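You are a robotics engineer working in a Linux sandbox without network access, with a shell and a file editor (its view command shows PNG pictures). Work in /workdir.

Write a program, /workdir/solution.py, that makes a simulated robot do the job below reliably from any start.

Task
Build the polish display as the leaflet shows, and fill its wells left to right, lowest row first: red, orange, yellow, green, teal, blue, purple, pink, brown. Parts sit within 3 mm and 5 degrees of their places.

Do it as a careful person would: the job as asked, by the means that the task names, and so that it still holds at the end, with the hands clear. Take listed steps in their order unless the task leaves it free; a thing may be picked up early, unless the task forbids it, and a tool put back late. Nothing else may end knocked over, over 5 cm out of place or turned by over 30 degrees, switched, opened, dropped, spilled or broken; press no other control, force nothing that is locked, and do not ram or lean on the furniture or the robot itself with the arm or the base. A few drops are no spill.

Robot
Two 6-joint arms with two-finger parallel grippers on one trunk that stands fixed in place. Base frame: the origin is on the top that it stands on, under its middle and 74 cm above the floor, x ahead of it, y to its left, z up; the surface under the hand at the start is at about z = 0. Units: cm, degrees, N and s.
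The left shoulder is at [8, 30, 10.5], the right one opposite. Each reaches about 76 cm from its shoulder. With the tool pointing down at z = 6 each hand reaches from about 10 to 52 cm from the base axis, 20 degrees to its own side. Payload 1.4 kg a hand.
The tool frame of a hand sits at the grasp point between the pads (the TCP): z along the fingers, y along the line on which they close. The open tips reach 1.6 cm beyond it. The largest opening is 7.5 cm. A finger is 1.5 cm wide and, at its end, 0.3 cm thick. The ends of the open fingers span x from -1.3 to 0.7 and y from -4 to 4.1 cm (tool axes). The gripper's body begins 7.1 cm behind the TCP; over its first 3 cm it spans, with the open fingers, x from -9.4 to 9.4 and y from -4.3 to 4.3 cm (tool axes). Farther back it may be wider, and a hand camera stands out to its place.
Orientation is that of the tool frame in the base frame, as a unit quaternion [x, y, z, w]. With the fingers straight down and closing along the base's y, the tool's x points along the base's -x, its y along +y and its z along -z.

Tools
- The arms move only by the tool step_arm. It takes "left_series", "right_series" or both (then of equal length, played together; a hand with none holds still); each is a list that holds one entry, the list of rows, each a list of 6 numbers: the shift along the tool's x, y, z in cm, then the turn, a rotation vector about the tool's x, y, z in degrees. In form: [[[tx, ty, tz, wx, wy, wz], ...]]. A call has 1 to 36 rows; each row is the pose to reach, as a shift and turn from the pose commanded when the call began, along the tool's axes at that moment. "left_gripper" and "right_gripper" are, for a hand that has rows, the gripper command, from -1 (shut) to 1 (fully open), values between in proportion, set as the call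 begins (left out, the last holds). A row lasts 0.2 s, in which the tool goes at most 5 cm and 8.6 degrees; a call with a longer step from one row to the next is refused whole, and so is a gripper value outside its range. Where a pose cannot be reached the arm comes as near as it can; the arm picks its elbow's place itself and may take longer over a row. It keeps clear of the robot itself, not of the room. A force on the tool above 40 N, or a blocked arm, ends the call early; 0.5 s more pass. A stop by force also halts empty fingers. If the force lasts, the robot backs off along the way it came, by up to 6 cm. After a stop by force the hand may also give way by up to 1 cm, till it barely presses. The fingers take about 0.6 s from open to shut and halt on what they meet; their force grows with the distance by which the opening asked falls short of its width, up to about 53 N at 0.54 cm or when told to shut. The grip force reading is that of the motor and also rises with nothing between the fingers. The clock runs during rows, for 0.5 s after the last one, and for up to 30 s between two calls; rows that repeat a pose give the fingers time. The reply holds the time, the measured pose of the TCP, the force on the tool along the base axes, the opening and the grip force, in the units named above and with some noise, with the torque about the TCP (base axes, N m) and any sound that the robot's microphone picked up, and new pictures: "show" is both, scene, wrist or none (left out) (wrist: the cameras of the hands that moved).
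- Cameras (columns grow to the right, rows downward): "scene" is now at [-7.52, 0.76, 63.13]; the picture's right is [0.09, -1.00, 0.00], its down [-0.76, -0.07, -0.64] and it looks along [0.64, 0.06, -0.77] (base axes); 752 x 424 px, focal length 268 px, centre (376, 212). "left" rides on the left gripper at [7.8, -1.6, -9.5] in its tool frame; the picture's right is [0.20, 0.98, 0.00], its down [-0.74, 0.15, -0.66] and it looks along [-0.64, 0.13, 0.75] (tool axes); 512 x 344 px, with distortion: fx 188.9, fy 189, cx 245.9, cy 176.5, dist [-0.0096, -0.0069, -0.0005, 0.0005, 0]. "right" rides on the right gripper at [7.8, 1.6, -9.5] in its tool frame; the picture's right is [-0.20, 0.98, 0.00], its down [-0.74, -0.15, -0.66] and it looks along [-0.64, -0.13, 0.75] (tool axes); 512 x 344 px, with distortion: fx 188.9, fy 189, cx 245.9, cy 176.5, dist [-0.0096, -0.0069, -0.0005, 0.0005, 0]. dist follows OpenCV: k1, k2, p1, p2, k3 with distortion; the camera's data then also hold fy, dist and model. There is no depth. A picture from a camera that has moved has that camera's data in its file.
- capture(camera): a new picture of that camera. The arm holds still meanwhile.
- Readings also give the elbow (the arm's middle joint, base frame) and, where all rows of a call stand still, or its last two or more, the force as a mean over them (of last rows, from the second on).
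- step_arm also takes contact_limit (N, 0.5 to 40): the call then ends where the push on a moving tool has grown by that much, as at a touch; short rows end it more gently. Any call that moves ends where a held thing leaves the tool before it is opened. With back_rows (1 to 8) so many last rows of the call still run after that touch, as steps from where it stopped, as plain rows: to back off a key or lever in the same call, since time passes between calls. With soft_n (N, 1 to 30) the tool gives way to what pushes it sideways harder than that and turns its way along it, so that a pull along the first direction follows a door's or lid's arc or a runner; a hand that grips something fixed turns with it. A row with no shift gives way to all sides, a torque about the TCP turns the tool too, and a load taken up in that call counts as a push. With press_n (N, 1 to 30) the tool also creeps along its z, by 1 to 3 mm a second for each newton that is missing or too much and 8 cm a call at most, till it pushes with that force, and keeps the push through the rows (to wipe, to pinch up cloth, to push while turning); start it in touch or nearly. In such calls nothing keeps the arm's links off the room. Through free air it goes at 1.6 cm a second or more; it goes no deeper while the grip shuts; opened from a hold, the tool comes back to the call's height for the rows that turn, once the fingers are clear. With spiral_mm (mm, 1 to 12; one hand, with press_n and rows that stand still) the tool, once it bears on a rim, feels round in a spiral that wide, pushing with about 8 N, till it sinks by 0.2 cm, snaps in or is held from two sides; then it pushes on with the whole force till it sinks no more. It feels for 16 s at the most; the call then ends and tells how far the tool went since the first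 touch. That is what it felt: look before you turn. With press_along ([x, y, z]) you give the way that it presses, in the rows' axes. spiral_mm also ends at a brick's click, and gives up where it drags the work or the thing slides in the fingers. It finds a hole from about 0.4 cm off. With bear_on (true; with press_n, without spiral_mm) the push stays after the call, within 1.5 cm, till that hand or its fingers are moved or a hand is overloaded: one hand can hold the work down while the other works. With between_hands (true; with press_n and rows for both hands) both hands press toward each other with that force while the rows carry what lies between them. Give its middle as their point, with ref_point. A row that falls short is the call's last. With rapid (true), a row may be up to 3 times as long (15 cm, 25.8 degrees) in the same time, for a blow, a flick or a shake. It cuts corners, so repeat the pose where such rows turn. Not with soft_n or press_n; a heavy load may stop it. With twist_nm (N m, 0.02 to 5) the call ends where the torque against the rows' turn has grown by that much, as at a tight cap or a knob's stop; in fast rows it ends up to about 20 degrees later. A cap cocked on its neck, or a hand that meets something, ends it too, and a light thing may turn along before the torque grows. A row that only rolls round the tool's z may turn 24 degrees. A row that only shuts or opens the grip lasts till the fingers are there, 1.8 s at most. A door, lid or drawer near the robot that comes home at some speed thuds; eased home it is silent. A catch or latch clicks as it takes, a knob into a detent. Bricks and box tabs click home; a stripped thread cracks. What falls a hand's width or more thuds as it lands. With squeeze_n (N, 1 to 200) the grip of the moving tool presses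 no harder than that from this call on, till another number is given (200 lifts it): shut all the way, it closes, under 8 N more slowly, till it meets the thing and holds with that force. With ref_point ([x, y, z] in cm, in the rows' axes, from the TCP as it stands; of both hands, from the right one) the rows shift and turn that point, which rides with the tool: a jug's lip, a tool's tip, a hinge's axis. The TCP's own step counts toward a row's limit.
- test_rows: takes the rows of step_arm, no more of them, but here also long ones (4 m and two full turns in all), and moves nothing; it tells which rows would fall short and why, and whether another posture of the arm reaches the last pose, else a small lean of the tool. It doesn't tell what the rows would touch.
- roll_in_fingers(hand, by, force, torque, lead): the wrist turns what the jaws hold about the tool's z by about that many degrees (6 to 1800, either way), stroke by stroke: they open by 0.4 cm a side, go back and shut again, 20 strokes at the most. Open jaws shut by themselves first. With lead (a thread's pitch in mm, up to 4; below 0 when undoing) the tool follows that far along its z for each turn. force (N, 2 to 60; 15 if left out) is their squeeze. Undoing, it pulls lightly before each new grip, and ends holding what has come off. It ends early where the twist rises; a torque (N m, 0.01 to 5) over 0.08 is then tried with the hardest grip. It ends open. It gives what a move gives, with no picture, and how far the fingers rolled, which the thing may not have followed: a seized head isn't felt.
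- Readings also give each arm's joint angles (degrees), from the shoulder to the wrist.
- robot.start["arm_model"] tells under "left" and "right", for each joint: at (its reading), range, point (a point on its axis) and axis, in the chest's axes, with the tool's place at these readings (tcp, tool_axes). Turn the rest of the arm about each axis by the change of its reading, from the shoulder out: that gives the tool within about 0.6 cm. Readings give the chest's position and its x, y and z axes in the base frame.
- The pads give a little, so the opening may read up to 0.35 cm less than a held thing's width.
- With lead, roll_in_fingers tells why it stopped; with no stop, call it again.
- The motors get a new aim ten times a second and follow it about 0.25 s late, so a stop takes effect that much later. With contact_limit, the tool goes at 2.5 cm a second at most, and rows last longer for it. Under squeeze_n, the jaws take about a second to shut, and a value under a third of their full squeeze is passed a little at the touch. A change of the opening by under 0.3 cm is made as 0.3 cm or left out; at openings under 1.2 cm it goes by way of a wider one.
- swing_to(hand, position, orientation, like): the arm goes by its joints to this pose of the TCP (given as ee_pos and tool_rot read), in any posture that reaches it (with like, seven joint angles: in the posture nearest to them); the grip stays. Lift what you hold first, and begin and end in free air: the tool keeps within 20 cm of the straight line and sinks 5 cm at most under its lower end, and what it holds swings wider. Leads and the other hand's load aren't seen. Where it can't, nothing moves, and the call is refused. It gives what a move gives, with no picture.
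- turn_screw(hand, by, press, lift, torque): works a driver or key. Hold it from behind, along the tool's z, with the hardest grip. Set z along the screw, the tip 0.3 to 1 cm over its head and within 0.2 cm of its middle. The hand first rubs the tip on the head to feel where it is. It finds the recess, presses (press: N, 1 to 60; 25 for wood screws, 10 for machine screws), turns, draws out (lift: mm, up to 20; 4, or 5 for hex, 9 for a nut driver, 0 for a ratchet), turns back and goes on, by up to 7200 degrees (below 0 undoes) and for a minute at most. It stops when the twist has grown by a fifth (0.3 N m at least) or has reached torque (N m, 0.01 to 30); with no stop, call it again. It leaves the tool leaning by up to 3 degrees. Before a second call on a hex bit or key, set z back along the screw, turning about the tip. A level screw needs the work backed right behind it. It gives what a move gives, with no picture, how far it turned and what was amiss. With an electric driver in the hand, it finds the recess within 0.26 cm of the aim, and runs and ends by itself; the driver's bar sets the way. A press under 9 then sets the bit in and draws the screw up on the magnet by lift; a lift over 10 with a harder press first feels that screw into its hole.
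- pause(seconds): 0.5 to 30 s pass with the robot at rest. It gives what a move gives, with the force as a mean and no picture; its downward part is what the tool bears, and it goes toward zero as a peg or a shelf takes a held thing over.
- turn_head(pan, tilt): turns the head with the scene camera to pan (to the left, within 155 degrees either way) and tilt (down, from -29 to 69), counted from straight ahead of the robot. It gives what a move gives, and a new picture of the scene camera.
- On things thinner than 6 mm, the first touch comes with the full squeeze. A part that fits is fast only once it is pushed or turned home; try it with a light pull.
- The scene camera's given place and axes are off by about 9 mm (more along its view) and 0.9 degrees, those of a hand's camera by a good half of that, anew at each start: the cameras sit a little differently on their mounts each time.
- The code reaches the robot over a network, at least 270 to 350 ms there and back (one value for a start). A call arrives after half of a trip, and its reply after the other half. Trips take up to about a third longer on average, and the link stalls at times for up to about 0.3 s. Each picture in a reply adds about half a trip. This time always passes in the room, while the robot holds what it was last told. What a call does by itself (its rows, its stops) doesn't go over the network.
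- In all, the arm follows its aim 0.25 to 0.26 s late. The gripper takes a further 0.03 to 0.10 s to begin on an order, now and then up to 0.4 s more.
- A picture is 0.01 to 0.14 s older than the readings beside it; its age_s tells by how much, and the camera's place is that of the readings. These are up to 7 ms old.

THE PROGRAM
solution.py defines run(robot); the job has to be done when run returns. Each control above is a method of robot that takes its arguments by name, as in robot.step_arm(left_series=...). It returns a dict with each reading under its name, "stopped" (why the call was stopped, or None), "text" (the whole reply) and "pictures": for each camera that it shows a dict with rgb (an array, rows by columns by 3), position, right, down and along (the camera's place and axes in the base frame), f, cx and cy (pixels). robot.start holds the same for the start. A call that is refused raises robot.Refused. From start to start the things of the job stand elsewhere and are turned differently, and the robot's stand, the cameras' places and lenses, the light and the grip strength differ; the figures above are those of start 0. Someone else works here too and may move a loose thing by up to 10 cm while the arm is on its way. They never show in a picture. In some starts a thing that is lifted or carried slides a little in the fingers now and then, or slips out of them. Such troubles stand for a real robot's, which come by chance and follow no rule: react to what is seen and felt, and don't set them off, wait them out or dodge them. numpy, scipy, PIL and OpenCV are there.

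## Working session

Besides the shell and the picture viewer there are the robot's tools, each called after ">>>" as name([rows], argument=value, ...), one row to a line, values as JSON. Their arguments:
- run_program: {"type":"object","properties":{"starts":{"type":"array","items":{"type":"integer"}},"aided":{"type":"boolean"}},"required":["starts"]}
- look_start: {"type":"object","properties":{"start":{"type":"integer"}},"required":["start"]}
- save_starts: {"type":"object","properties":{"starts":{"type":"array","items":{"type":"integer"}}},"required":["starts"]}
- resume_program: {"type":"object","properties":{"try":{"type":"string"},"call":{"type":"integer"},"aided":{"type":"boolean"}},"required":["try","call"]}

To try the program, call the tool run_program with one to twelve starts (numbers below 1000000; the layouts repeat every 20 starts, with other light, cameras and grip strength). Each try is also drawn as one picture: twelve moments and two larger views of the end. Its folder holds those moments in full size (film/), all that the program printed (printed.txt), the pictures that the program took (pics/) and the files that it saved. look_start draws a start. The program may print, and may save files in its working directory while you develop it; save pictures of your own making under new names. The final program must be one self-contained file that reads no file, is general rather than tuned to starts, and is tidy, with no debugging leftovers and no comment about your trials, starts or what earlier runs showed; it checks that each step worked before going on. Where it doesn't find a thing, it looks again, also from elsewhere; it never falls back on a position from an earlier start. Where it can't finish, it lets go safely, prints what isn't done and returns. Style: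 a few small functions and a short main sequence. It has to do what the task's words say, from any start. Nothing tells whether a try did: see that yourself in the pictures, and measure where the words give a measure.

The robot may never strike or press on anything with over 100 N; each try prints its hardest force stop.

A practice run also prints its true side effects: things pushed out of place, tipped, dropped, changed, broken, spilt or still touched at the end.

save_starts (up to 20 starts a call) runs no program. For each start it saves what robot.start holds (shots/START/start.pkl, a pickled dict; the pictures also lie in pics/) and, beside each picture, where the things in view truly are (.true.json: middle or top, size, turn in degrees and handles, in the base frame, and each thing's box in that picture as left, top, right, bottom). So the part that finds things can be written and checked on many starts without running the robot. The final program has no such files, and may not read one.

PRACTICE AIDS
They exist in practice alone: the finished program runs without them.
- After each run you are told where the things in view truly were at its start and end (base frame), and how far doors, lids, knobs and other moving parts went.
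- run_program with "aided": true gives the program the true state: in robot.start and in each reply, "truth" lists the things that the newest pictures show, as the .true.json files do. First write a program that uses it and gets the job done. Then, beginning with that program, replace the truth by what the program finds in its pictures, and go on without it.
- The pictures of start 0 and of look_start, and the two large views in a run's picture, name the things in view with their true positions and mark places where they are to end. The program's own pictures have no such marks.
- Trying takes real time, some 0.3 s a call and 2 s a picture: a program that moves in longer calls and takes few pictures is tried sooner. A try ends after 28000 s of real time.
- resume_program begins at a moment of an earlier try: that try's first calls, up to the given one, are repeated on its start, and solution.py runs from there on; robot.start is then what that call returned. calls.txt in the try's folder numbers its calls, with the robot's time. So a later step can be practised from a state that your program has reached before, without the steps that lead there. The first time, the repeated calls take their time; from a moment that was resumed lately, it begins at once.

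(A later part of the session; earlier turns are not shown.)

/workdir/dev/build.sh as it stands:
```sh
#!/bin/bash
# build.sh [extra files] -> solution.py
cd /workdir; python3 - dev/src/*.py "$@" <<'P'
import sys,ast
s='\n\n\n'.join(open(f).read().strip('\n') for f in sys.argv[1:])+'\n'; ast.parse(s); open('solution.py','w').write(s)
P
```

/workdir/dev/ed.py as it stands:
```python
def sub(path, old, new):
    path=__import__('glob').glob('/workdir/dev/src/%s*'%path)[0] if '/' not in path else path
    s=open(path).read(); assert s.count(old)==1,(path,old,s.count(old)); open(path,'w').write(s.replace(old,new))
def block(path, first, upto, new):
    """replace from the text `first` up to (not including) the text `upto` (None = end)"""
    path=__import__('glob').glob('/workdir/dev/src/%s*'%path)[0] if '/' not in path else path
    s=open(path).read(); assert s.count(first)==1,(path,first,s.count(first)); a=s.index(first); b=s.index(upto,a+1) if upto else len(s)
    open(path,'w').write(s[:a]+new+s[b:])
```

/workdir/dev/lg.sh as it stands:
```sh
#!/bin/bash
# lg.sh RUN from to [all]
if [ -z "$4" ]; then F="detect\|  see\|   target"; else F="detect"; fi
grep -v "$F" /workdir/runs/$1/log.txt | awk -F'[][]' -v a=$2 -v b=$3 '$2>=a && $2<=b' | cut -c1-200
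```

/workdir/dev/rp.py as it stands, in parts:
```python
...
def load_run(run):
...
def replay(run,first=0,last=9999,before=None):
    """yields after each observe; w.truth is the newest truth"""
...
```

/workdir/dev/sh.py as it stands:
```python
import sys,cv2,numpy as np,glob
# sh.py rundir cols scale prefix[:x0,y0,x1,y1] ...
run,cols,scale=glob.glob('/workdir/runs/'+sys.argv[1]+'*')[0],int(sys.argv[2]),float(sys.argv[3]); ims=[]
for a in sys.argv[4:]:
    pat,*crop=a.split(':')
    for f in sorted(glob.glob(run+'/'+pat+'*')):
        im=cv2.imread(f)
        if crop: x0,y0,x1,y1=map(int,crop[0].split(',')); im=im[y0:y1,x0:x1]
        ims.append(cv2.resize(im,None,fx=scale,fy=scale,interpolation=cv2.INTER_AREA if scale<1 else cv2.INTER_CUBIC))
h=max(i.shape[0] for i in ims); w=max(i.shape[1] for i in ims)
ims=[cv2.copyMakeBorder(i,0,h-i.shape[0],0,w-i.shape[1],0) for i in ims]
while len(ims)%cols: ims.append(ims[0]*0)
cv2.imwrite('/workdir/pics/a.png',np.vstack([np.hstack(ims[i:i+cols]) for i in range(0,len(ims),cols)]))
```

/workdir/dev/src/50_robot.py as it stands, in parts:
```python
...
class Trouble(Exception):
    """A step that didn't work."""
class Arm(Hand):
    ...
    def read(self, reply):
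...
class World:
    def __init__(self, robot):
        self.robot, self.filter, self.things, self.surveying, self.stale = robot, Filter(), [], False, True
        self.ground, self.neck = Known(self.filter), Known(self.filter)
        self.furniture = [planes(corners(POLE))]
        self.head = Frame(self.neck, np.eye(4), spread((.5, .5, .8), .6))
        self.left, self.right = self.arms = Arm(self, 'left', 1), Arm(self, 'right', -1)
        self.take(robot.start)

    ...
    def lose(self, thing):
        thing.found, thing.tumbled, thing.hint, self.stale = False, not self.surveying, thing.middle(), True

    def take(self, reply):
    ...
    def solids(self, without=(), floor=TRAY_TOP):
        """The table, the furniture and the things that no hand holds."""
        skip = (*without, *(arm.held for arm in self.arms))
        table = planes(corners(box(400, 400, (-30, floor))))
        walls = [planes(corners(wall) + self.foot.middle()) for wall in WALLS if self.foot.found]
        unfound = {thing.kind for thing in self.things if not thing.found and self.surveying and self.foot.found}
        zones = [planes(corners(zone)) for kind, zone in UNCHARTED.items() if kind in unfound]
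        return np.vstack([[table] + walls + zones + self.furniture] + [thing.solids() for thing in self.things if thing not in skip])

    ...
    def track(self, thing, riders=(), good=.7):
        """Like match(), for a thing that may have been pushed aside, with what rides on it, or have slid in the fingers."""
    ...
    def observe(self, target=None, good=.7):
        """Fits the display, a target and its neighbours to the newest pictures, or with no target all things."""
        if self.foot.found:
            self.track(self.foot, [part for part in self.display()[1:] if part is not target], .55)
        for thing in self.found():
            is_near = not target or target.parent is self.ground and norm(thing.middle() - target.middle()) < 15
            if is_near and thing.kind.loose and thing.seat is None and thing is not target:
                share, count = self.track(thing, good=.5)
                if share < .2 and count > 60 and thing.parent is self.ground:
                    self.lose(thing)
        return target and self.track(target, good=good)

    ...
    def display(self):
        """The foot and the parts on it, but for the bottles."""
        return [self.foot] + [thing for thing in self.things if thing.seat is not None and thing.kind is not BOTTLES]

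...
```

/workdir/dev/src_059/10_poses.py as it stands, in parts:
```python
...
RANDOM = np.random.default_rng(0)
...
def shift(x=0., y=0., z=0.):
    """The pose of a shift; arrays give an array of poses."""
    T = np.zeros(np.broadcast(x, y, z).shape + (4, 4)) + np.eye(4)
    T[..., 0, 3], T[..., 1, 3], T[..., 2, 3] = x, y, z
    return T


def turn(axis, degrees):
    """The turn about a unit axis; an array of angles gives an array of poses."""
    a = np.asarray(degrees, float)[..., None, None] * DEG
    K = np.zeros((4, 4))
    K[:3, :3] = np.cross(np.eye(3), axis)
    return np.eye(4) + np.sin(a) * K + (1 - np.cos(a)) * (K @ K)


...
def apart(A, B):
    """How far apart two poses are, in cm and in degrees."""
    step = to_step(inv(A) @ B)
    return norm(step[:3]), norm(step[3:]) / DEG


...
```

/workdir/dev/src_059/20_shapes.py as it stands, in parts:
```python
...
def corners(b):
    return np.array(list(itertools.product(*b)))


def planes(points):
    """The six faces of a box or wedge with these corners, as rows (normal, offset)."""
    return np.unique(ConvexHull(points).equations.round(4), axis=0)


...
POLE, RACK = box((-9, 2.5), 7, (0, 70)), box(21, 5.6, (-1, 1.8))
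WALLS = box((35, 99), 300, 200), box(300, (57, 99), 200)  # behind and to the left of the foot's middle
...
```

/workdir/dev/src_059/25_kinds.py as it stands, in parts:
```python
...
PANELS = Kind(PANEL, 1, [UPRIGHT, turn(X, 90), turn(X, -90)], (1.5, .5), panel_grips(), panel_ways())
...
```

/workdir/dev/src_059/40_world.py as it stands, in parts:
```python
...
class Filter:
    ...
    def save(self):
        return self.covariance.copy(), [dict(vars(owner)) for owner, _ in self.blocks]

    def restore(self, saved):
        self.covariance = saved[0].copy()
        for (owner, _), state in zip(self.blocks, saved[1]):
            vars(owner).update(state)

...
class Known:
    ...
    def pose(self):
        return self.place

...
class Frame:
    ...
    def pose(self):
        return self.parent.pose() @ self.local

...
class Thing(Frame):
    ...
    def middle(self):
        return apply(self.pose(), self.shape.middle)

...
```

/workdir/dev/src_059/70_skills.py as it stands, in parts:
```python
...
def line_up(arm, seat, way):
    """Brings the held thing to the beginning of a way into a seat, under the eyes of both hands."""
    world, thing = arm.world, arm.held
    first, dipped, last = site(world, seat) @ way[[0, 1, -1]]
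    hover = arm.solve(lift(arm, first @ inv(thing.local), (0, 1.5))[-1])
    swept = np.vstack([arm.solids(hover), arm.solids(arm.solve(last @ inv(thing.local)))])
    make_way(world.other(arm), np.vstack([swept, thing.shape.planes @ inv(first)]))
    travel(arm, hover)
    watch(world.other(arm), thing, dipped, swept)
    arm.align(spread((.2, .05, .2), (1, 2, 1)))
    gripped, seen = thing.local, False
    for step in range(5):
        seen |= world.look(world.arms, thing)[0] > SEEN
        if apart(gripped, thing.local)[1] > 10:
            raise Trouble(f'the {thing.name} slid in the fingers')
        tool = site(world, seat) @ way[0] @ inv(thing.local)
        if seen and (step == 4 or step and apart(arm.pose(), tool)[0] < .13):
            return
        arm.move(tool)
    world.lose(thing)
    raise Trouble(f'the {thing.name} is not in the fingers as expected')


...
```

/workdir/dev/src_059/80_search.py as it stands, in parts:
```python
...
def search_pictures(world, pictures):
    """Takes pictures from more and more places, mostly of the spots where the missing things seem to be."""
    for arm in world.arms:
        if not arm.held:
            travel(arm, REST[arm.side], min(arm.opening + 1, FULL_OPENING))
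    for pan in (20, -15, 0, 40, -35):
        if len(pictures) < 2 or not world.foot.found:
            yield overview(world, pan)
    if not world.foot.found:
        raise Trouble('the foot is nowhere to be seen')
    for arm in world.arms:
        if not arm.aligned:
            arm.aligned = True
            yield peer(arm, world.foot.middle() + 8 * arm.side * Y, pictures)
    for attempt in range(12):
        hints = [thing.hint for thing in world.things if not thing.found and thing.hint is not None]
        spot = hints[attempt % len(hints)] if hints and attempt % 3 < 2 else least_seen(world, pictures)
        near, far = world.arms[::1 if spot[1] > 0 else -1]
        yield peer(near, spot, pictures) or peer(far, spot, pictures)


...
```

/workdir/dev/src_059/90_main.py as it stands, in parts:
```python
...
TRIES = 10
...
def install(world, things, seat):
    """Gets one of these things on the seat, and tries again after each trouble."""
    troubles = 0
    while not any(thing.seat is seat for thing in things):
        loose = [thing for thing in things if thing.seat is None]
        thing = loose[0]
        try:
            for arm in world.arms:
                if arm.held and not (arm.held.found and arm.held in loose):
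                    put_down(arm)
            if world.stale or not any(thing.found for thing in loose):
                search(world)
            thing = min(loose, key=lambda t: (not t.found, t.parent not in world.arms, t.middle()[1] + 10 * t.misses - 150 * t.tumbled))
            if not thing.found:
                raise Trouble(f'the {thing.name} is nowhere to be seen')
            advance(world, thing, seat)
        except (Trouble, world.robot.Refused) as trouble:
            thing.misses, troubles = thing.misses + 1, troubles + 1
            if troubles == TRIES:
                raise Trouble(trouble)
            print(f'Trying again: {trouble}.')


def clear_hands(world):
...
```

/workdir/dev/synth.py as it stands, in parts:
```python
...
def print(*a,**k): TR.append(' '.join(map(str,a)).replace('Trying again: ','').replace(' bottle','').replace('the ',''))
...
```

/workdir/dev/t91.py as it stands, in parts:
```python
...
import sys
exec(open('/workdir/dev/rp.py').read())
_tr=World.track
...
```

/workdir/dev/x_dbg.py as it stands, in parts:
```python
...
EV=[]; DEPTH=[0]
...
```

```bash
cd /workdir; cat dev/src/60_plan.py; grep -n "WALLS" dev/src/*.py | cut -c1-200; cat dev/x_drop.py | head -50
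```

```text
# ---------------------------------------------------------------- planning

REST = {side: np.array([20. * side, -25, -15, -35, 0, 0]) for side in (1, -1)}


def distances(points, solids):
    """How far points lie outside solids, at least; solids are (..., 6, 4) and points (..., n, 3)."""
    return (points @ np.swapaxes(solids[..., :3], -1, -2) + solids[..., None, :, 3]).max(-1)


def clearance(bodies, solids, enough=3.):
    """For bodies, each with an array of poses, the room left to the solids at each pose."""
    room = np.full(len(bodies[0][1]), float(enough))
    for body, poses in bodies:
        points, radii = body.balls[:, :3], body.balls[:, 3]
        middle = points.mean(0)
        rough = distances(poses[:, :3] @ np.r_[middle, 1], solids) - (norm(points - middle, axis=1) + radii).max()
        solid, at = np.nonzero(rough < np.minimum(room, enough))
        for i in range(0, len(at), 500):
            near = (solids[solid[i:i + 500]] @ poses[at[i:i + 500]]).astype(np.float32)
            fine = (near @ np.c_[points, np.ones(len(points))].T.astype(np.float32)).max(1) - radii
            np.minimum.at(room, at[i:i + 500], fine.min(1))
    return room


def room_at(arm, joints, solids, opening, load=None, enough=3.):
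    """The room that an arm has at a series of joint angles, to solids and to itself; load is a shape and its pose in the hand."""
    frames = arm.frames(joints)
    bodies = arm.bodies(frames, opening) + ([(load[0], frames[6] @ load[1])] if load else [])
    # The upper arm's place is surer and its shape is generous, so it needs less room.
    room = np.minimum(clearance(bodies[:4] + bodies[6:], solids, enough), 3 * clearance(bodies[5:6], solids, enough / 3))
    for k, link in OWN_LINKS.items():
        ends = [(body, inv(frames[k]) @ T) for body, T in bodies[:4] + bodies[7:]]
        room = np.min([room, clearance(ends[:2], link, enough), clearance(ends[2:], link, enough) + .9], axis=0)
    return room


def surroundings(arm, floor=TRAY_TOP):
    """All that an arm must keep clear of as things stand."""
    other = arm.world.other(arm)
    return np.vstack([arm.world.solids(floor=floor), other.solids()] + ([other.held.solids()] if other.held else []))


def obstacles(arm, without=(), floor=TRAY_TOP):
    """All that an arm must keep clear of once the other has made way."""
    return np.vstack([arm.world.solids(without, floor), arm.world.other(arm).solids(REST[-arm.side], FULL_OPENING)])


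def load_of(arm):
    return arm.held and (arm.held.shape, arm.held.local)


def sweep(arm, start, goal, cm):
    """Joint angles from start to goal, in steps in which no part of the hand goes much farther than cm."""
    tools = arm.frames(np.linspace(start, goal, 7))[6]
    tips = apply(tools, [(0, 0, 8), (9, 0, -10), (-9, 0, -10), (0, 10, 0)])
    return np.linspace(start, goal, int(6 * norm(np.diff(tips, axis=0), axis=-1).max() / cm) + 2)


def find_route(arm, goal, opening, margin):
    """Joint angles between which the arm can go straight, from where it is to the goal; None if none are found."""
    start, solids, load = arm.true_joints(), surroundings(arm), load_of(arm)
    ends = np.array([start, goal])
    end_room, end_places = room_at(arm, ends, solids, opening, load), arm.frames(ends)[6][:, :3, 3]

    def is_free(a, b):
        joints = sweep(arm, a, b, 1.6)
        away = norm(arm.frames(joints)[6][:, None, :3, 3] - end_places, axis=-1)
        need = np.minimum(margin, (end_room - .25 + .12 * away).min(1))
        return arm.joint_room(joints).min() >= min(0, arm.joint_room(start)) and all(
            (room_at(arm, joints[k::3], solids, opening, load, margin + .1) >= need[k::3]).all() for k in range(min(3, len(joints))))

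    def shorten(route):
        last = next(k for k in range(len(route) - 1, 0, -1) if k == 1 or is_free(route[0], route[k]))
        return [route[0]] + (shorten(route[last:]) if last < len(route) - 1 else [route[-1]])

    if end_room[1] < -.2:
        return None
    if is_free(start, goal):
        return [start, goal]
    trees = [[start]], [[goal]]
    for attempt in range(600):
        own, other = trees[attempt % 2], trees[1 - attempt % 2]
        branch = own[RANDOM.integers(len(own))]
        tool = arm.frames(branch[-1])[6]
        if attempt % 6 < 4:
            stride = RANDOM.choice((.2, .5, 1))
            step = RANDOM.normal(size=6) * spread(0, 12) - (0, 0, 2, 0, 0, 0)
            via = arm.solve(shift(*RANDOM.normal((-2, 0, 6), 4) * stride) @ tool @ to_pose(step * stride))
        else:
            via = branch[-1] + RANDOM.uniform(0, .6) * (other[0][0] - branch[-1]) + RANDOM.normal((0, -8, -12, 0, 0, 0), 12)
        if arm.joint_room(via) > 2 and is_free(branch[-1], via):
            own.append(branch + [via])
            for partner in sorted(other, key=lambda b: norm(b[-1] - via))[:2]:
                if is_free(via, partner[-1]):
                    return shorten((own[-1] + partner[::-1])[::-1 if attempt % 2 else 1])
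    return None


def make_way(arm, solids):
    """Sends an idle arm to its rest if it is near solids."""
    if not arm.held and room_at(arm, arm.true_joints()[None], solids, arm.opening, enough=4)[0] < 3.9:
        travel(arm, REST[arm.side])


def try_route(arm, goal, opening=None):
    """Takes the arm through free air to true joint angles; tells whether it got there."""
    widest = max(arm.opening, opening or 0)
    route = next(filter(None, (find_route(arm, goal, widest, margin) for margin in (2.5, 1.2, .6))), [])
    for a, b in zip(route, route[1:]):
        share = np.linspace(0, 1, len(sweep(arm, a, b, 3.)) + int(np.abs(b - a).max() / 10) + 1)[1:, None]
        if not arm.play(a + (b - a) * (share + share * share * (3 - 2 * share)) / 2, **arm.gripper(opening) if opening else {}):
            if arm.held:
                arm.world.lose(arm.held)
                raise Trouble(f'the {arm.held.name} met something on the way')
            return False
    return bool(route)


def travel(arm, goal, opening=None):
    """Takes the arm to true joint angles, if need be after sending the other arm to its rest."""
    other = arm.world.other(arm)
    if arm.joint_room(goal) < 0:
        raise Trouble(f'out of reach for the {arm.name} arm')
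    if not (try_route(arm, goal, opening) or (other.held or try_route(other, REST[other.side])) and try_route(arm, goal, opening)):
        raise Trouble(f'no free way for the {arm.name} arm')


def view_doubt(arm, joints, targets, solids, point):
    """How unsure one picture from these joint angles would leave things near a point; targets are shapes with their poses."""
    camera, lens = arm.frames(joints)[6] @ CAMERA_MOUNT[arm.side], arm.lens
    solids = np.vstack([solids, arm.blinds(joints, .6)])
    doubt = 0
    for shape, T in targets:
        edges = seen_edges(shape, apply(inv(T), camera[:3, 3]))[::2]
        edges = edges[lens.contains(apply(inv(camera) @ T, edges[:, :3]), 20)]
        others = [other.planes @ inv(U) for other, U in targets if U is not T]
        edges = edges[~hidden(camera[:3, 3], apply(T, edges[:, :3]), np.vstack([solids] + [grown(o, -.05) for o in others]))]
        _, normals, derivative = EdgeFit(lens, edges, (), inv(camera) @ T, None).lay(np.zeros(6))
        rows = np.einsum('ni,nij->nj', normals, derivative) @ adjoint(shift(*apply(inv(T), point)))
        doubt += np.diag(inv(rows.T @ rows + np.diag(spread(.5, 3) ** -2.))) @ (1, 1, 1, 20, 20, 20)
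    return doubt


def viewpoints(arm, point, near, far, n=4000):
    """Random joint angles at which the hand's camera has a point in the part of its picture that the hand leaves free."""
    way = unit(RANDOM.normal(size=(n, 3)))
    way[:, 2] = -np.abs(way[:, 2])
    right = unit(np.cross(Z, way) + RANDOM.normal(size=(n, 3)) * .4)
    down = unit(np.cross(way, right))
    cameras = shift(*(point - way * RANDOM.uniform(near, far, (n, 1))).T)
    cameras[:, :3, :3] = np.stack([np.cross(down, way), down, way], -1)
    cameras = cameras @ turn(Y, RANDOM.uniform(-25, 25, n)) @ turn(X, RANDOM.uniform(-32, -15, n))
    joints = arm.solve(cameras @ inv(CAMERA_MOUNT[arm.side]))
    return joints[arm.joint_room(joints) > 4]


def find_view(arm, targets, point, solids):
    """The joint angles from which the hand's camera best sees shapes at their poses, near a point; None if there are none."""
    joints = np.vstack([arm.true_joints(), viewpoints(arm, point, 15, 45)])
    blocking = np.vstack([solids] + [shape.planes @ inv(T) for shape, T in targets])
    joints = joints[room_at(arm, joints, blocking, arm.opening, enough=3.) > 2.9][:60]
    return min(joints, default=None, key=lambda q: view_doubt(arm, q, targets, solids, point) * (1 + norm(q - arm.true_joints()) / 300))


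dev/src/20_shapes.py:92:WALLS = box((35, 99), 300, 200), box(300, (57, 99), 200)  # behind and to the left of the foot's middle
dev/src/50_robot.py:147:        walls = [planes(corners(wall) + self.foot.middle()) for wall in WALLS if self.foot.found]
# ---- dev only: lets things fall on purpose, to practise the recovery.  needs CHANCE={kind:p}, MODES
DR=np.random.default_rng(); PLAN={}
def mode_of(t):
    if t not in PLAN: PLAN[t]=DR.choice(list(MODES),p=np.array(list(MODES.values()))/sum(MODES.values())) if DR.random()<CHANCE.get(t.kind,0) else None
    return PLAN[t]
def drop(arm,mode):
    t=arm.held
    if not t or mode_of(t)!=mode: return
    PLAN[t]=None; say('DROP',mode,t.name,apply(inv(arm.world.foot.pose()),t.middle()).round(1),'low %.1f'%t.lowest(),loud=True)
    if t.kind is PANELS:
        arm.world.robot.step_arm(**{arm.name+'_series':[[[0.]*6]*6],arm.name+'_gripper':1.}); arm.held=None
        up=lift(arm,arm.pose(),(2,4,7,10,13,16))[-1]; arm.move(up); arm.held=t; arm.set_opening(0); return
    arm.world.robot.step_arm(**{arm.name+'_series':[[[0.]*6]*4],arm.name+'_gripper':min(1,2*(arm.opening+1.6)/7.5-1)}); arm.set_opening(0)
_pick=pick
def pick(thing,arm,grip):
    _pick(thing,arm,grip); drop(arm,'lift')
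    if mode_of(thing)=='air':
        w=arm.world; n=10000; T=shift(*(DR.uniform((16,-25,8),(42,35,20),(n,3)) if thing.kind is not PANELS else DR.uniform((25,0,14),(45,40,28),(n,3))).T); T[:,:3,:3]=Rotation.random(n).as_matrix(); T=T[T[:,2,2]<-.4]; q=arm.solve(T); q=q[arm.joint_room(q)>8]
        q=q[room_at(arm,q,obstacles(arm),arm.opening,load_of(arm))>2.9]; low=apply(arm.frames(q)[6]@thing.local,thing.shape.balls[:,:3])[...,2].min(1); q=q[(low<10) if thing.kind is not PANELS else (low>4)&(low<16)]
        if len(q): travel(arm,q[0]); drop(arm,'air')
_watch=watch
def watch(arm,thing,place,keep): drop(arm.world.other(arm),'hover'); _watch(arm,thing,place,keep)
_work_in=work_in
def work_in(arm,seat,way): drop(arm,'close'); return _work_in(arm,seat,way)
_install=install
def install(world,things,seat):
    try: _install(world,things,seat)
    except Trouble as e:
        print('FAILED',things[0].name,e)
        if things[0].kind in (PANELS,SHELVES): raise
        things[0].found=True
```

```bash
cd /workdir; dev/lg.sh 054_start134 28 50 all | cut -c1-200 | head -40; python3 dev/sh.py 054_start134 2 .8 d034_ d038_
```

```text
[28]   see left side 0.57 rail 0.83 head 0.76 side 0.79
[28]    target side panel [  0.73 102.  ] T[35.5, 47.7, 11.0] y-89 t0 d[ 1.58 -0.99 -0.19] t0
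[29]   -> close_in w 0.74 err [-0.02 -0.    0.01 -0.03  0.27  0.2 ] T[35.5, 47.6, 11.0] y-89 t1 d[ 1.58 -0.89 -0.19] t0 7s
[30] insert left side panel
[34]   see left foot 0.38 side 0.59
[34]   see right foot 0.84 side 0.94
[34]    target side panel [  0.85 381.  ] T[35.2, 19.6, 15.2] y-88 t8 d[ 0.84 -0.9   0.07] t8
[36]   see left foot 0.40 side 0.48
[36]   see right foot 0.85 side 0.87
[36]    target side panel [  0.78 406.  ] T[35.5, 19.8, 13.7] y-88 t8 d[ 0.82 -0.88  0.05] t8
[38]   see left foot 0.43 side 0.49
[38]   see right foot 0.86 side 0.86
[38]    target side panel [  0.78 411.  ] T[35.6, 20.0, 13.7] y-88 t8 d[ 0.81 -0.99  0.01] t8
[40]   see left foot 0.44 side 0.48
[40]   see right foot 0.86 side 0.86
[40]    target side panel [  0.77 411.  ] T[35.7, 20.0, 13.7] y-88 t8 d[ 0.71 -1.02  0.02] t8
[42]   see left foot 0.48 side 0.50
[42]   see right foot 0.86 side 0.89
[42]    target side panel [  0.8 406. ] T[35.7, 20.1, 13.7] y-88 t8 d[ 0.8  -1.05  0.05] t8
[44]   see left foot 0.67 side 0.63
[44]   see right foot 0.87 side 0.92
[44]    target side panel [  0.83 337.  ] T[35.6, 21.1, 10.6] y-87 t1 d[ 0.79 -1.08 -0.18] t0
[44]   -> misfit [ 0.28 -0.1   0.59] [ 0.07  0.23 -0.12  0.53 -0.06  0.24] T[35.6, 21.1, 10.6] y-87 t1 d[ 0.79 -1.08 -0.18] t0 0s
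[47]   see left foot 0.65 side 0.86 side 0.89 side 0.87 side 0.88 side 0.88
[47]   see right foot 0.90 side 0.87 side 0.86 side 0.86 side 0.85 side 0.85
[47]    target side panel [  0.85 448.  ] T[35.6, 21.2, 10.6] y-87 t0 d[ 0.8  -1.18 -0.05] t0
[47]   -> misfit [0.12 0.04 0.51] [ 0.02  0.08  0.02 -0.42  0.15 -0.24] T[35.6, 21.2, 10.6] y-87 t0 d[ 0.8  -1.18 -0.05] t0 0s
[47]   -> confirm OK 1s
[47]   -> plan_pick left 0.8/45@(3.6,0.0,6.3) 0s
[47] close_in left side panel 0.8/45@(3.6,0.0,6.3)
[50]   see left head 0.90 side 0.87
[50]    target side panel [  0.84 180.  ] T[35.3, 53.1, 11.0] y-89 t0 d[ 1.97 -1.32 -0.18] t0
```

View /workdir/pics/a.png

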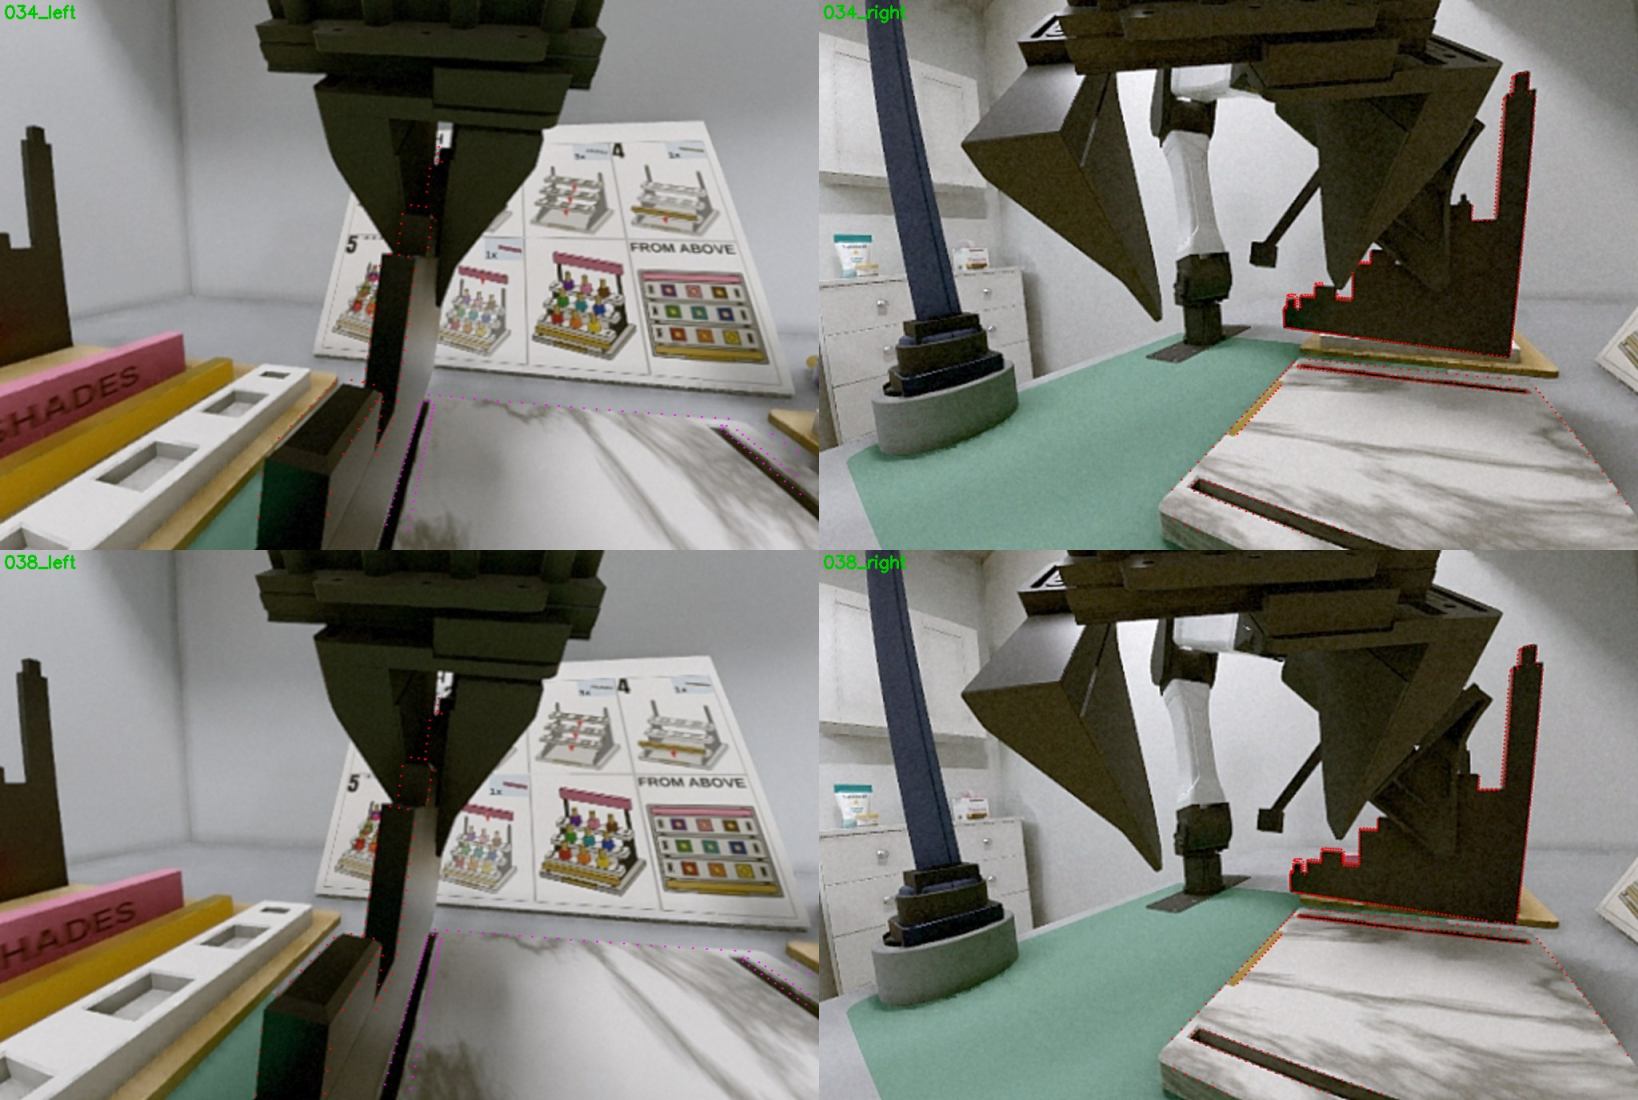

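```bash
cd /workdir; cat > dev/t92.py <<'E'
import sys
exec(open('/workdir/dev/rp.py').read())
def bf(w,n,a):
    if a and a[0] is not None and a[0].kind is PANELS and len(w.display())==1:
        s=w.filter.save(); out=[]
        for d in (0,2,3,6,6,10):
            an=RANDOM.uniform(0,6.3); w.filter.restore(s); T0=w.foot.pose(); w.foot.local=shift(d*np.cos(an),d*np.sin(an))@w.foot.local
            r=w.track(w.foot,[],.55); out.append('%d: %.2f/%d e%.1f'%(d,r[0],r[1],apart(T0,w.foot.pose())[0]))
        w.filter.restore(s); print(n,len(w.pictures),' | '.join(out),flush=True)
for run in sys.argv[1:]:
    print(run)
    for w,n,t,r in replay(run,0,40,bf): pass
E
python3 dev/t92.py 054_start134 054_start132 059_start149 2>&1 | cut -c1-200
```

```text
054_start134
22 1 0: 0.62/20 e0.0 | 2: 0.77/28 e1.0 | 3: 0.00/0 e3.0 | 6: 0.00/0 e6.0 | 6: 0.27/78 e6.0 | 10: 0.27/116 e10.0
24 1 0: 0.00/0 e0.0 | 2: 0.00/0 e2.0 | 3: 0.00/0 e3.0 | 6: 0.00/0 e6.0 | 6: 0.00/0 e6.0 | 10: 0.29/38 e10.0
26 1 0: 0.00/0 e0.0 | 2: 0.00/0 e2.0 | 3: 0.00/0 e3.0 | 6: 0.00/0 e6.0 | 6: 0.21/25 e6.0 | 10: 0.00/0 e10.0
28 1 0: 0.00/0 e0.0 | 2: 0.00/0 e2.0 | 3: 0.00/0 e3.0 | 6: 0.25/29 e6.0 | 6: 0.00/0 e6.0 | 10: 0.00/0 e10.0
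34 2 0: 0.69/318 e0.0 | 2: 0.57/315 e2.0 | 3: 0.47/314 e3.0 | 6: 0.41/323 e6.0 | 6: 0.60/319 e3.6 | 10: 0.10/232 e10.0
36 2 0: 0.69/329 e0.0 | 2: 0.55/308 e2.0 | 3: 0.27/303 e3.0 | 6: 0.16/343 e6.0 | 6: 0.59/304 e3.4 | 10: 0.08/237 e10.0
38 2 0: 0.71/327 e0.0 | 2: 0.71/326 e0.1 | 3: 0.74/311 e0.2 | 6: 0.51/310 e3.4 | 6: 0.35/349 e6.0 | 10: 0.27/385 e10.0
40 2 0: 0.71/327 e0.0 | 2: 0.78/309 e0.1 | 3: 0.74/321 e0.1 | 6: 0.54/314 e5.3 | 6: 0.15/362 e6.0 | 10: 0.07/312 e10.0
054_start132
18 1 0: 0.83/94 e0.0 | 2: 0.75/101 e2.0 | 3: 0.71/94 e2.9 | 6: 0.45/173 e6.0 | 6: 0.54/96 e6.0 | 10: 0.12/39 e10.0
20 1 0: 0.78/59 e0.0 | 2: 0.76/76 e2.0 | 3: 0.55/35 e3.0 | 6: 0.78/54 e2.0 | 6: 0.41/100 e6.0 | 10: 0.35/74 e10.0
22 1 0: 0.71/37 e0.0 | 2: 0.61/41 e2.0 | 3: 0.37/69 e3.0 | 6: 0.10/22 e6.0 | 6: 0.00/0 e6.0 | 10: 0.00/0 e10.0
29 2 0: 0.86/333 e0.0 | 2: 0.87/332 e0.2 | 3: 0.83/353 e0.1 | 6: 0.26/343 e6.0 | 6: 0.23/334 e6.0 | 10: 0.05/159 e10.0
31 2 0: 0.85/339 e0.0 | 2: 0.85/335 e0.0 | 3: 0.74/313 e1.1 | 6: 0.18/347 e6.0 | 6: 0.59/372 e5.1 | 10: 0.08/268 e10.0
33 2 0: 0.85/341 e0.0 | 2: 0.86/337 e0.0 | 3: 0.83/312 e0.1 | 6: 0.11/320 e6.0 | 6: 0.19/349 e6.0 | 10: 0.19/361 e10.0
35 2 0: 0.84/342 e0.0 | 2: 0.59/356 e2.0 | 3: 0.84/328 e0.0 | 6: 0.03/250 e6.0 | 6: 0.48/377 e6.0 | 10: 0.00/245 e10.0
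37 2 0: 0.82/248 e0.0 | 2: 0.82/246 e0.1 | 3: 0.81/245 e0.0 | 6: 0.21/349 e6.0 | 6: 0.15/257 e6.0 | 10: 0.18/378 e10.0
40 2 0: 0.72/286 e0.0 | 2: 0.77/286 e0.0 | 3: 0.62/301 e2.5 | 6: 0.05/293 e6.0 | 6: 0.08/307 e6.0 | 10: 0.04/263 e10.0
059_start149
25 1 0: 0.87/61 e0.0 | 2: 0.57/42 e2.0 | 3: 0.66/88 e3.0 | 6: 0.20/94 e6.0 | 6: 0.29/57 e6.0 | 10: 0.00/0 e10.0
27 1 0: 0.58/23 e0.0 | 2: 0.15/18 e2.0 | 3: 0.00/0 e3.0 | 6: 0.00/0 e6.0 | 6: 0.00/0 e6.0 | 10: 0.00/0 e10.0
29 1 0: 0.00/0 e0.0 | 2: 0.00/0 e2.0 | 3: 0.00/0 e3.0 | 6: 0.21/48 e6.0 | 6: 0.00/0 e6.0 | 10: 0.18/52 e10.0
37 2 0: 0.90/332 e0.1 | 2: 0.68/367 e2.2 | 3: 0.48/284 e3.0 | 6: 0.38/404 e6.0 | 6: 0.21/384 e6.0 | 10: 0.38/162 e10.0
39 2 0: 0.92/343 e0.0 | 2: 0.93/341 e0.0 | 3: 0.78/380 e0.4 | 6: 0.40/221 e6.0 | 6: 0.16/268 e6.0 | 10: 0.17/167 e10.0
```

```bash
cd /workdir; cat > dev/t93.py <<'E'
import sys
exec(open('/workdir/dev/rp.py').read())
for d in sorted(glob.glob('/workdir/runs/05[0-9]_start*'))[::2]:
    try: L,EV=load_run(d.split('/')[-1])
    except Exception: continue
    F=[t for r in L for t in (r[2].get('truth') or []) if 'foot' in t['name']]
    c=np.array([list(t['centre'])+[t['yaw']] for t in F]); print(d[-12:],len(F),np.ptp(c,axis=0)); del L,EV
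print(F[0])
E
python3 dev/t93.py 2>&1 | cut -c1-600
```

```text
/050_start55 446 [0. 0. 0. 0.]
/050_start66 610 [0. 0. 0. 0.]
051_start101 440 [0. 0. 0. 0.]
051_start103 466 [0. 0. 0. 0.]
052_start104 445 [0. 0. 0. 0.]
052_start108 508 [0. 0. 0. 0.]
053_start120 447 [0. 0. 0. 0.]
053_start129 463 [0. 0. 0. 0.]
054_start131 486 [0.1 0.  0.  0. ]
054_start133 533 [0. 0. 0. 0.]
055_start135 482 [0. 0. 0. 0.]
055_start137 486 [0. 0. 0. 0.]
056_start138 85 [0. 0. 0. 0.]
057_start141 63 [0. 0. 0. 0.]
057_start143 105 [0. 0. 0. 0.]
058_start145 158 [0. 0. 0. 0.]
058_start147 175 [0. 0. 0. 0.]
059_start138 498 [0. 0. 0. 0.]
059_start149 502 [0. 0. 0. 0.]
{'name': 'marble display foot', 'centre': [37.5, 15.7, 0.9], 'size': [22.0, 20.0, 1.8], 'yaw': -90.0, 'tilt': 0, 'foot_top_z': [0.0, 1.8]}
```

```bash
cd /workdir; cat > /tmp/e1.py <<'E'
exec(open('/workdir/dev/ed.py').read())
sub('50','''        self.furniture = [planes(corners(POLE))]
''','''        self.furniture, self.walls = [planes(corners(POLE))], []
''')
sub('50','''        thing.found, thing.tumbled, thing.hint, self.stale = False, not self.surveying, thing.middle(), True
''','''        thing.found, thing.tumbled, thing.hint, self.stale = False, thing.kind.loose and not self.surveying, thing.middle(), True
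''')
sub('50','''        walls = [planes(corners(wall) + self.foot.middle()) for wall in WALLS if self.foot.found]
''','')
sub('50','[[table] + walls + zones','[[table] + self.walls + zones')
sub('50','''            self.track(self.foot, [part for part in self.display()[1:] if part is not target], .55)
''','''            share, count = self.track(self.foot, [part for part in self.display()[1:] if part is not target], .55)
            if target and share < .4 and count > 150 and self.display() == [self.foot]:
                self.lose(self.foot)
''')
sub('80','''        raise Trouble('the foot is nowhere to be seen')
''','''        raise Trouble('the foot is nowhere to be seen')
    world.walls = world.walls or [planes(corners(wall) + world.foot.middle()) for wall in WALLS]
''')
sub('70','''        if apart(gripped, thing.local)[1] > 10:
''','''        if not world.foot.found:
            raise Trouble('the foot is not where it was')
        if apart(gripped, thing.local)[1] > 10:
''')
sub('90','''            if troubles == TRIES:
                raise Trouble(trouble)
''','''            if troubles == TRIES:
                raise Trouble(trouble)
            if thing.misses % 4 == 0 and thing.found and thing.parent is world.ground:
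                world.lose(thing)
''')
E
python3 /tmp/e1.py; cat > /tmp/cfg.py <<'E'
_line_up=line_up; DONE=[]
def line_up(arm,seat,way):
    if not DONE:
        DONE.append(1); r=np.random.default_rng(); an=r.uniform(1.2,5.1); d=r.uniform(5,9); f=arm.world.foot
        f.local=shift(d*np.cos(an),d*np.sin(an))@f.local@turn(Z,r.uniform(-8,8)); print('FOOT SHIFT',round(d,1),round(an,1))
    _line_up(arm,seat,way)
_ls=list_steps
def list_steps(w): return _ls(w)[:2]
E
grep -n "walls\|furniture" dev/state.py dev/x_dbg.py | cut -c1-200; dev/build.sh dev/x_dbg.py /tmp/cfg.py
```

```text
(no output)
```

>>> run_program(starts=[150,151,152,153], aided=true)

```text
start 150: the program ran to its end; ended at 357 s after 98 calls; force stops 0; side effects: none; picture: runs/060_start150/film.png
truly, at the start (base frame, cm): marble display foot middle [37.9, 22.7, 0.9], turned -80.0 degrees; stepped side panel middle [36.7, 63.3, 11.0], turned -91.0 degrees; stepped side panel middle [36.7, 57.9, 11.0], turned -91.0 degrees; white display shelf middle [36.5, 42.7, 1.6], turned -1.0 degrees; square red gel bottle middle [41.5, -9.9, 4.0], turned -134.0 degrees; square orange gel bottle middle [32.1, -15.4, 4.0], turned -90.0 degrees; square yellow gel bottle middle [49.9, -22.8, 1.3], turned 12.0 degrees; white display shelf middle [37.3, 5.0, 1.6], turned 0.0 degrees; square green gel bottle middle [55.4, -11.2, 1.2], turned -45.0 degrees; square teal gel bottle middle [16.6, 0.2, 3.2], turned -148.0 degrees; square blue gel bottle middle [39.0, -17.6, 4.0], turned -106.0 degrees; white display shelf middle [37.3, -2.2, 1.6], turned 0.0 degrees; square purple gel bottle middle [44.3, -18.1, 4.0], turned 140.0 degrees; square pink gel bottle middle [32.1, -9.2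, 4.0], turned -90.0 degrees; square brown gel bottle middle [7.1, -7.2, 3.2], turned 58.0 degrees; gold front rail middle [29.6, 47.8, 1.7], turned -5.0 degrees
truly, at the end (base frame, cm): marble display foot middle [37.9, 22.7, 0.9], turned -80.0 degrees; stepped side panel middle [39.4, 14.0, 10.6], turned -80.0 degrees; stepped side panel middle [36.5, 31.3, 10.6], turned -80.0 degrees; white display shelf middle [36.5, 42.7, 1.6], turned -1.0 degrees; square red gel bottle middle [41.5, -9.9, 4.0], turned -134.0 degrees; square orange gel bottle middle [32.1, -15.4, 4.0], turned -90.0 degrees; square yellow gel bottle middle [49.9, -22.8, 1.3], turned 12.0 degrees; white display shelf middle [37.3, 5.0, 1.6], turned 0.0 degrees; square green gel bottle middle [55.4, -11.2, 1.2], turned -45.0 degrees; square teal gel bottle middle [16.6, 0.2, 3.2], turned -148.0 degrees; square blue gel bottle middle [39.0, -17.6, 4.0], turned -106.0 degrees; white display shelf middle [37.3, -2.2, 1.6], turned 0.0 degrees; square purple gel bottle middle [44.3, -18.1, 4.0], turned 140.0 degrees; square pink gel bottle middle [32.1, -9.2, 4.0], turned -90.0 degrees; square brown gel bottle middle [7.1, -7.2, 3.2], turned 58.0 degrees; gold front rail middle [29.6, 47.8, 1.7], turned -5.0 degrees
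[32] FOOT SHIFT 6.4 1.8
[37] Trying again: the foot is not where it was.
[86] Trying again: the side panel is stuck.
[98] Not in place: shelf, shelf, shelf, rail, red bottle, orange bottle, yellow bottle, green bottle, teal bottle, blue bottle, purple bottle, pink bottle, brown bottle, header.
[98] seated 2 misses 2 clock 356.6 real 236 MB 476

start 151: the program ran to its end; ended at 283 s after 73 calls; force stops 0; side effects: none; picture: runs/060_start151/film.png
truly, at the start (base frame, cm): marble display foot middle [36.6, 14.2, 0.9], turned -88.0 degrees; stepped side panel middle [37.3, 54.0, 11.0], turned -90.0 degrees; stepped side panel middle [37.3, 48.6, 11.0], turned -90.0 degrees; white display shelf middle [29.1, 32.6, 1.6], turned -13.0 degrees; square red gel bottle middle [35.9, -18.2, 4.0], turned -93.0 degrees; square orange gel bottle middle [30.3, -24.1, 4.0], turned -93.0 degrees; square yellow gel bottle middle [47.4, -29.3, 3.2], turned 90.0 degrees; white display shelf middle [36.8, -4.1, 1.6], turned -3.0 degrees; square green gel bottle middle [55.6, -13.9, 1.3], turned 93.0 degrees; square teal gel bottle middle [29.6, -31.1, 3.2], turned 27.0 degrees; square blue gel bottle middle [46.2, -22.6, 4.0], turned -164.0 degrees; white display shelf middle [36.3, -11.2, 1.6], turned -3.0 degrees; square purple gel bottle middle [35.5, -24.4, 4.0], turned -93.0 degrees; square pink gel bottle middle [30.2, -16.7, 4.0], turned -160.0 degrees; square brown gel bottle middle [18.2, -13.9, 3.2], turned -163.0 degrees; gold front rail middle [37.3, 39.0, 1.7], turned 0.0 degrees
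truly, at the end (base frame, cm): marble display foot middle [36.6, 14.2, 0.9], turned -88.0 degrees; stepped side panel middle [37.0, 5.4, 10.6], turned -88.0 degrees; stepped side panel middle [36.4, 23.0, 10.6], turned -88.0 degrees; white display shelf middle [29.1, 32.6, 1.6], turned -13.0 degrees; square red gel bottle middle [35.9, -18.2, 4.0], turned -93.0 degrees; square orange gel bottle middle [30.3, -24.1, 4.0], turned -93.0 degrees; square yellow gel bottle middle [47.4, -29.3, 3.2], turned 90.0 degrees; white display shelf middle [36.8, -4.1, 1.6], turned -3.0 degrees; square green gel bottle middle [55.6, -13.9, 1.3], turned 93.0 degrees; square teal gel bottle middle [29.6, -31.1, 3.2], turned 27.0 degrees; square blue gel bottle middle [46.2, -22.6, 4.0], turned -164.0 degrees; white display shelf middle [36.3, -11.2, 1.6], turned -3.0 degrees; square purple gel bottle middle [35.5, -24.4, 4.0], turned -93.0 degrees; square pink gel bottle middle [30.2, -16.7, 4.0], turned -160.0 degrees; square brown gel bottle middle [18.2, -13.9, 3.2], turned -163.0 degrees; gold front rail middle [37.3, 39.0, 1.7], turned 0.0 degrees
[26] FOOT SHIFT 5.6 2.1
[30] Trying again: the foot is not where it was.
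[73] Not in place: shelf, shelf, shelf, rail, red bottle, orange bottle, yellow bottle, green bottle, teal bottle, blue bottle, purple bottle, pink bottle, brown bottle, header.
[73] seated 2 misses 1 clock 282.6 real 201 MB 423

start 152: the program ran to its end; ended at 287 s after 72 calls; force stops 0; side effects: none; picture: runs/060_start152/film.png
truly, at the start (base frame, cm): marble display foot middle [31.1, 8.1, 0.9], turned -89.0 degrees; stepped side panel middle [30.5, 48.8, 11.0], turned -99.0 degrees; stepped side panel middle [29.7, 43.4, 11.0], turned -99.0 degrees; white display shelf middle [27.3, 28.4, 1.6], turned -9.0 degrees; square red gel bottle middle [32.3, -24.2, 4.0], turned -90.0 degrees; square orange gel bottle middle [27.8, -38.3, 1.2], turned -154.0 degrees; square yellow gel bottle middle [50.2, -17.7, 1.3], turned 64.0 degrees; white display shelf middle [32.3, -10.0, 1.6], turned 0.0 degrees; square green gel bottle middle [44.6, -27.2, 4.0], turned -12.0 degrees; square teal gel bottle middle [16.1, -13.6, 3.2], turned -44.0 degrees; square blue gel bottle middle [39.2, -23.2, 4.0], turned -33.0 degrees; white display shelf middle [32.3, -17.2, 1.6], turned 0.0 degrees; square purple gel bottle middle [46.9, -38.3, 1.2], turned -112.0 degrees; square pink gel bottle middle [27.1, -24.2, 4.0], turned -90.0 degrees; square brown gel bottle middle [14.8, -22.8, 1.2], turned 156.0 degrees; gold front rail middle [28.2, 34.0, 1.7], turned -9.0 degrees
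truly, at the end (base frame, cm): marble display foot middle [31.1, 8.1, 0.9], turned -89.0 degrees; stepped side panel middle [31.3, -0.7, 10.6], turned -88.0 degrees; stepped side panel middle [30.9, 16.9, 10.6], turned -89.0 degrees; white display shelf middle [27.3, 28.4, 1.6], turned -9.0 degrees; square red gel bottle middle [32.3, -24.2, 4.0], turned -90.0 degrees; square orange gel bottle middle [27.8, -38.3, 1.2], turned -154.0 degrees; square yellow gel bottle middle [50.2, -17.7, 1.3], turned 64.0 degrees; white display shelf middle [32.3, -10.0, 1.6], turned 0.0 degrees; square green gel bottle middle [44.6, -27.2, 4.0], turned -12.0 degrees; square teal gel bottle middle [16.1, -13.6, 3.2], turned -44.0 degrees; square blue gel bottle middle [39.2, -23.2, 4.0], turned -33.0 degrees; white display shelf middle [32.3, -17.2, 1.6], turned 0.0 degrees; square purple gel bottle middle [46.9, -38.3, 1.2], turned -112.0 degrees; square pink gel bottle middle [27.1, -24.2, 4.0], turned -90.0 degrees; square brown gel bottle middle [14.8, -22.8, 1.2], turned 156.0 degrees; gold front rail middle [28.2, 34.0, 1.7], turned -9.0 degrees
[26] FOOT SHIFT 7.7 2.0
[32] Trying again: the foot is not where it was.
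[72] Not in place: shelf, shelf, shelf, rail, red bottle, orange bottle, yellow bottle, green bottle, teal bottle, blue bottle, purple bottle, pink bottle, brown bottle, header.
[72] seated 2 misses 1 clock 287.0 real 193 MB 411

start 153: the program ran to its end; ended at 291 s after 76 calls; force stops 0; side effects: none; picture: runs/060_start153/film.png
truly, at the start (base frame, cm): marble display foot middle [37.4, 13.4, 0.9], turned -96.0 degrees; stepped side panel middle [32.9, 54.5, 11.0], turned -84.0 degrees; stepped side panel middle [33.4, 49.1, 11.0], turned -84.0 degrees; white display shelf middle [34.9, 34.0, 1.6], turned 6.0 degrees; square red gel bottle middle [37.3, -19.2, 4.0], turned -90.0 degrees; square orange gel bottle middle [32.1, -25.4, 4.0], turned -90.0 degrees; square yellow gel bottle middle [56.4, -19.9, 1.3], turned -167.0 degrees; white display shelf middle [37.3, -5.0, 1.6], turned 0.0 degrees; square green gel bottle middle [48.7, -32.8, 1.3], turned -178.0 degrees; square teal gel bottle middle [19.7, -8.3, 3.2], turned -8.0 degrees; square blue gel bottle middle [42.5, -19.2, 4.0], turned -90.0 degrees; white display shelf middle [37.3, -12.2, 1.6], turned 0.0 degrees; square purple gel bottle middle [39.9, -27.6, 4.0], turned -6.0 degrees; square pink gel bottle middle [32.1, -19.2, 4.0], turned -90.0 degrees; square brown gel bottle middle [19.1, -13.5, 3.2], turned 62.0 degrees; gold front rail middle [34.4, 39.5, 1.7], turned 6.0 degrees
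truly, at the end (base frame, cm): marble display foot middle [37.4, 13.4, 0.9], turned -96.0 degrees; stepped side panel middle [36.5, 4.7, 10.6], turned -96.0 degrees; stepped side panel middle [38.4, 22.2, 10.6], turned -96.0 degrees; white display shelf middle [34.9, 34.0, 1.6], turned 6.0 degrees; square red gel bottle middle [37.3, -19.2, 4.0], turned -90.0 degrees; square orange gel bottle middle [32.1, -25.4, 4.0], turned -90.0 degrees; square yellow gel bottle middle [56.4, -19.9, 1.3], turned -167.0 degrees; white display shelf middle [37.3, -5.0, 1.6], turned 0.0 degrees; square green gel bottle middle [48.7, -32.8, 1.3], turned -178.0 degrees; square teal gel bottle middle [19.7, -8.3, 3.2], turned -8.0 degrees; square blue gel bottle middle [42.5, -19.2, 4.0], turned -90.0 degrees; white display shelf middle [37.3, -12.2, 1.6], turned 0.0 degrees; square purple gel bottle middle [39.9, -27.6, 4.0], turned -6.0 degrees; square pink gel bottle middle [32.1, -19.2, 4.0], turned -90.0 degrees; square brown gel bottle middle [19.1, -13.5, 3.2], turned 62.0 degrees; gold front rail middle [34.4, 39.5, 1.7], turned 6.0 degrees
[26] FOOT SHIFT 8.7 2.7
[31] Trying again: the foot is not where it was.
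[76] Not in place: shelf, shelf, shelf, rail, red bottle, orange bottle, yellow bottle, green bottle, teal bottle, blue bottle, purple bottle, pink bottle, brown bottle, header.
[76] seated 2 misses 1 clock 291.3 real 201 MB 428
```

```bash
cd /workdir; dev/build.sh dev/x_dbg.py
```

```text
(no output)
```

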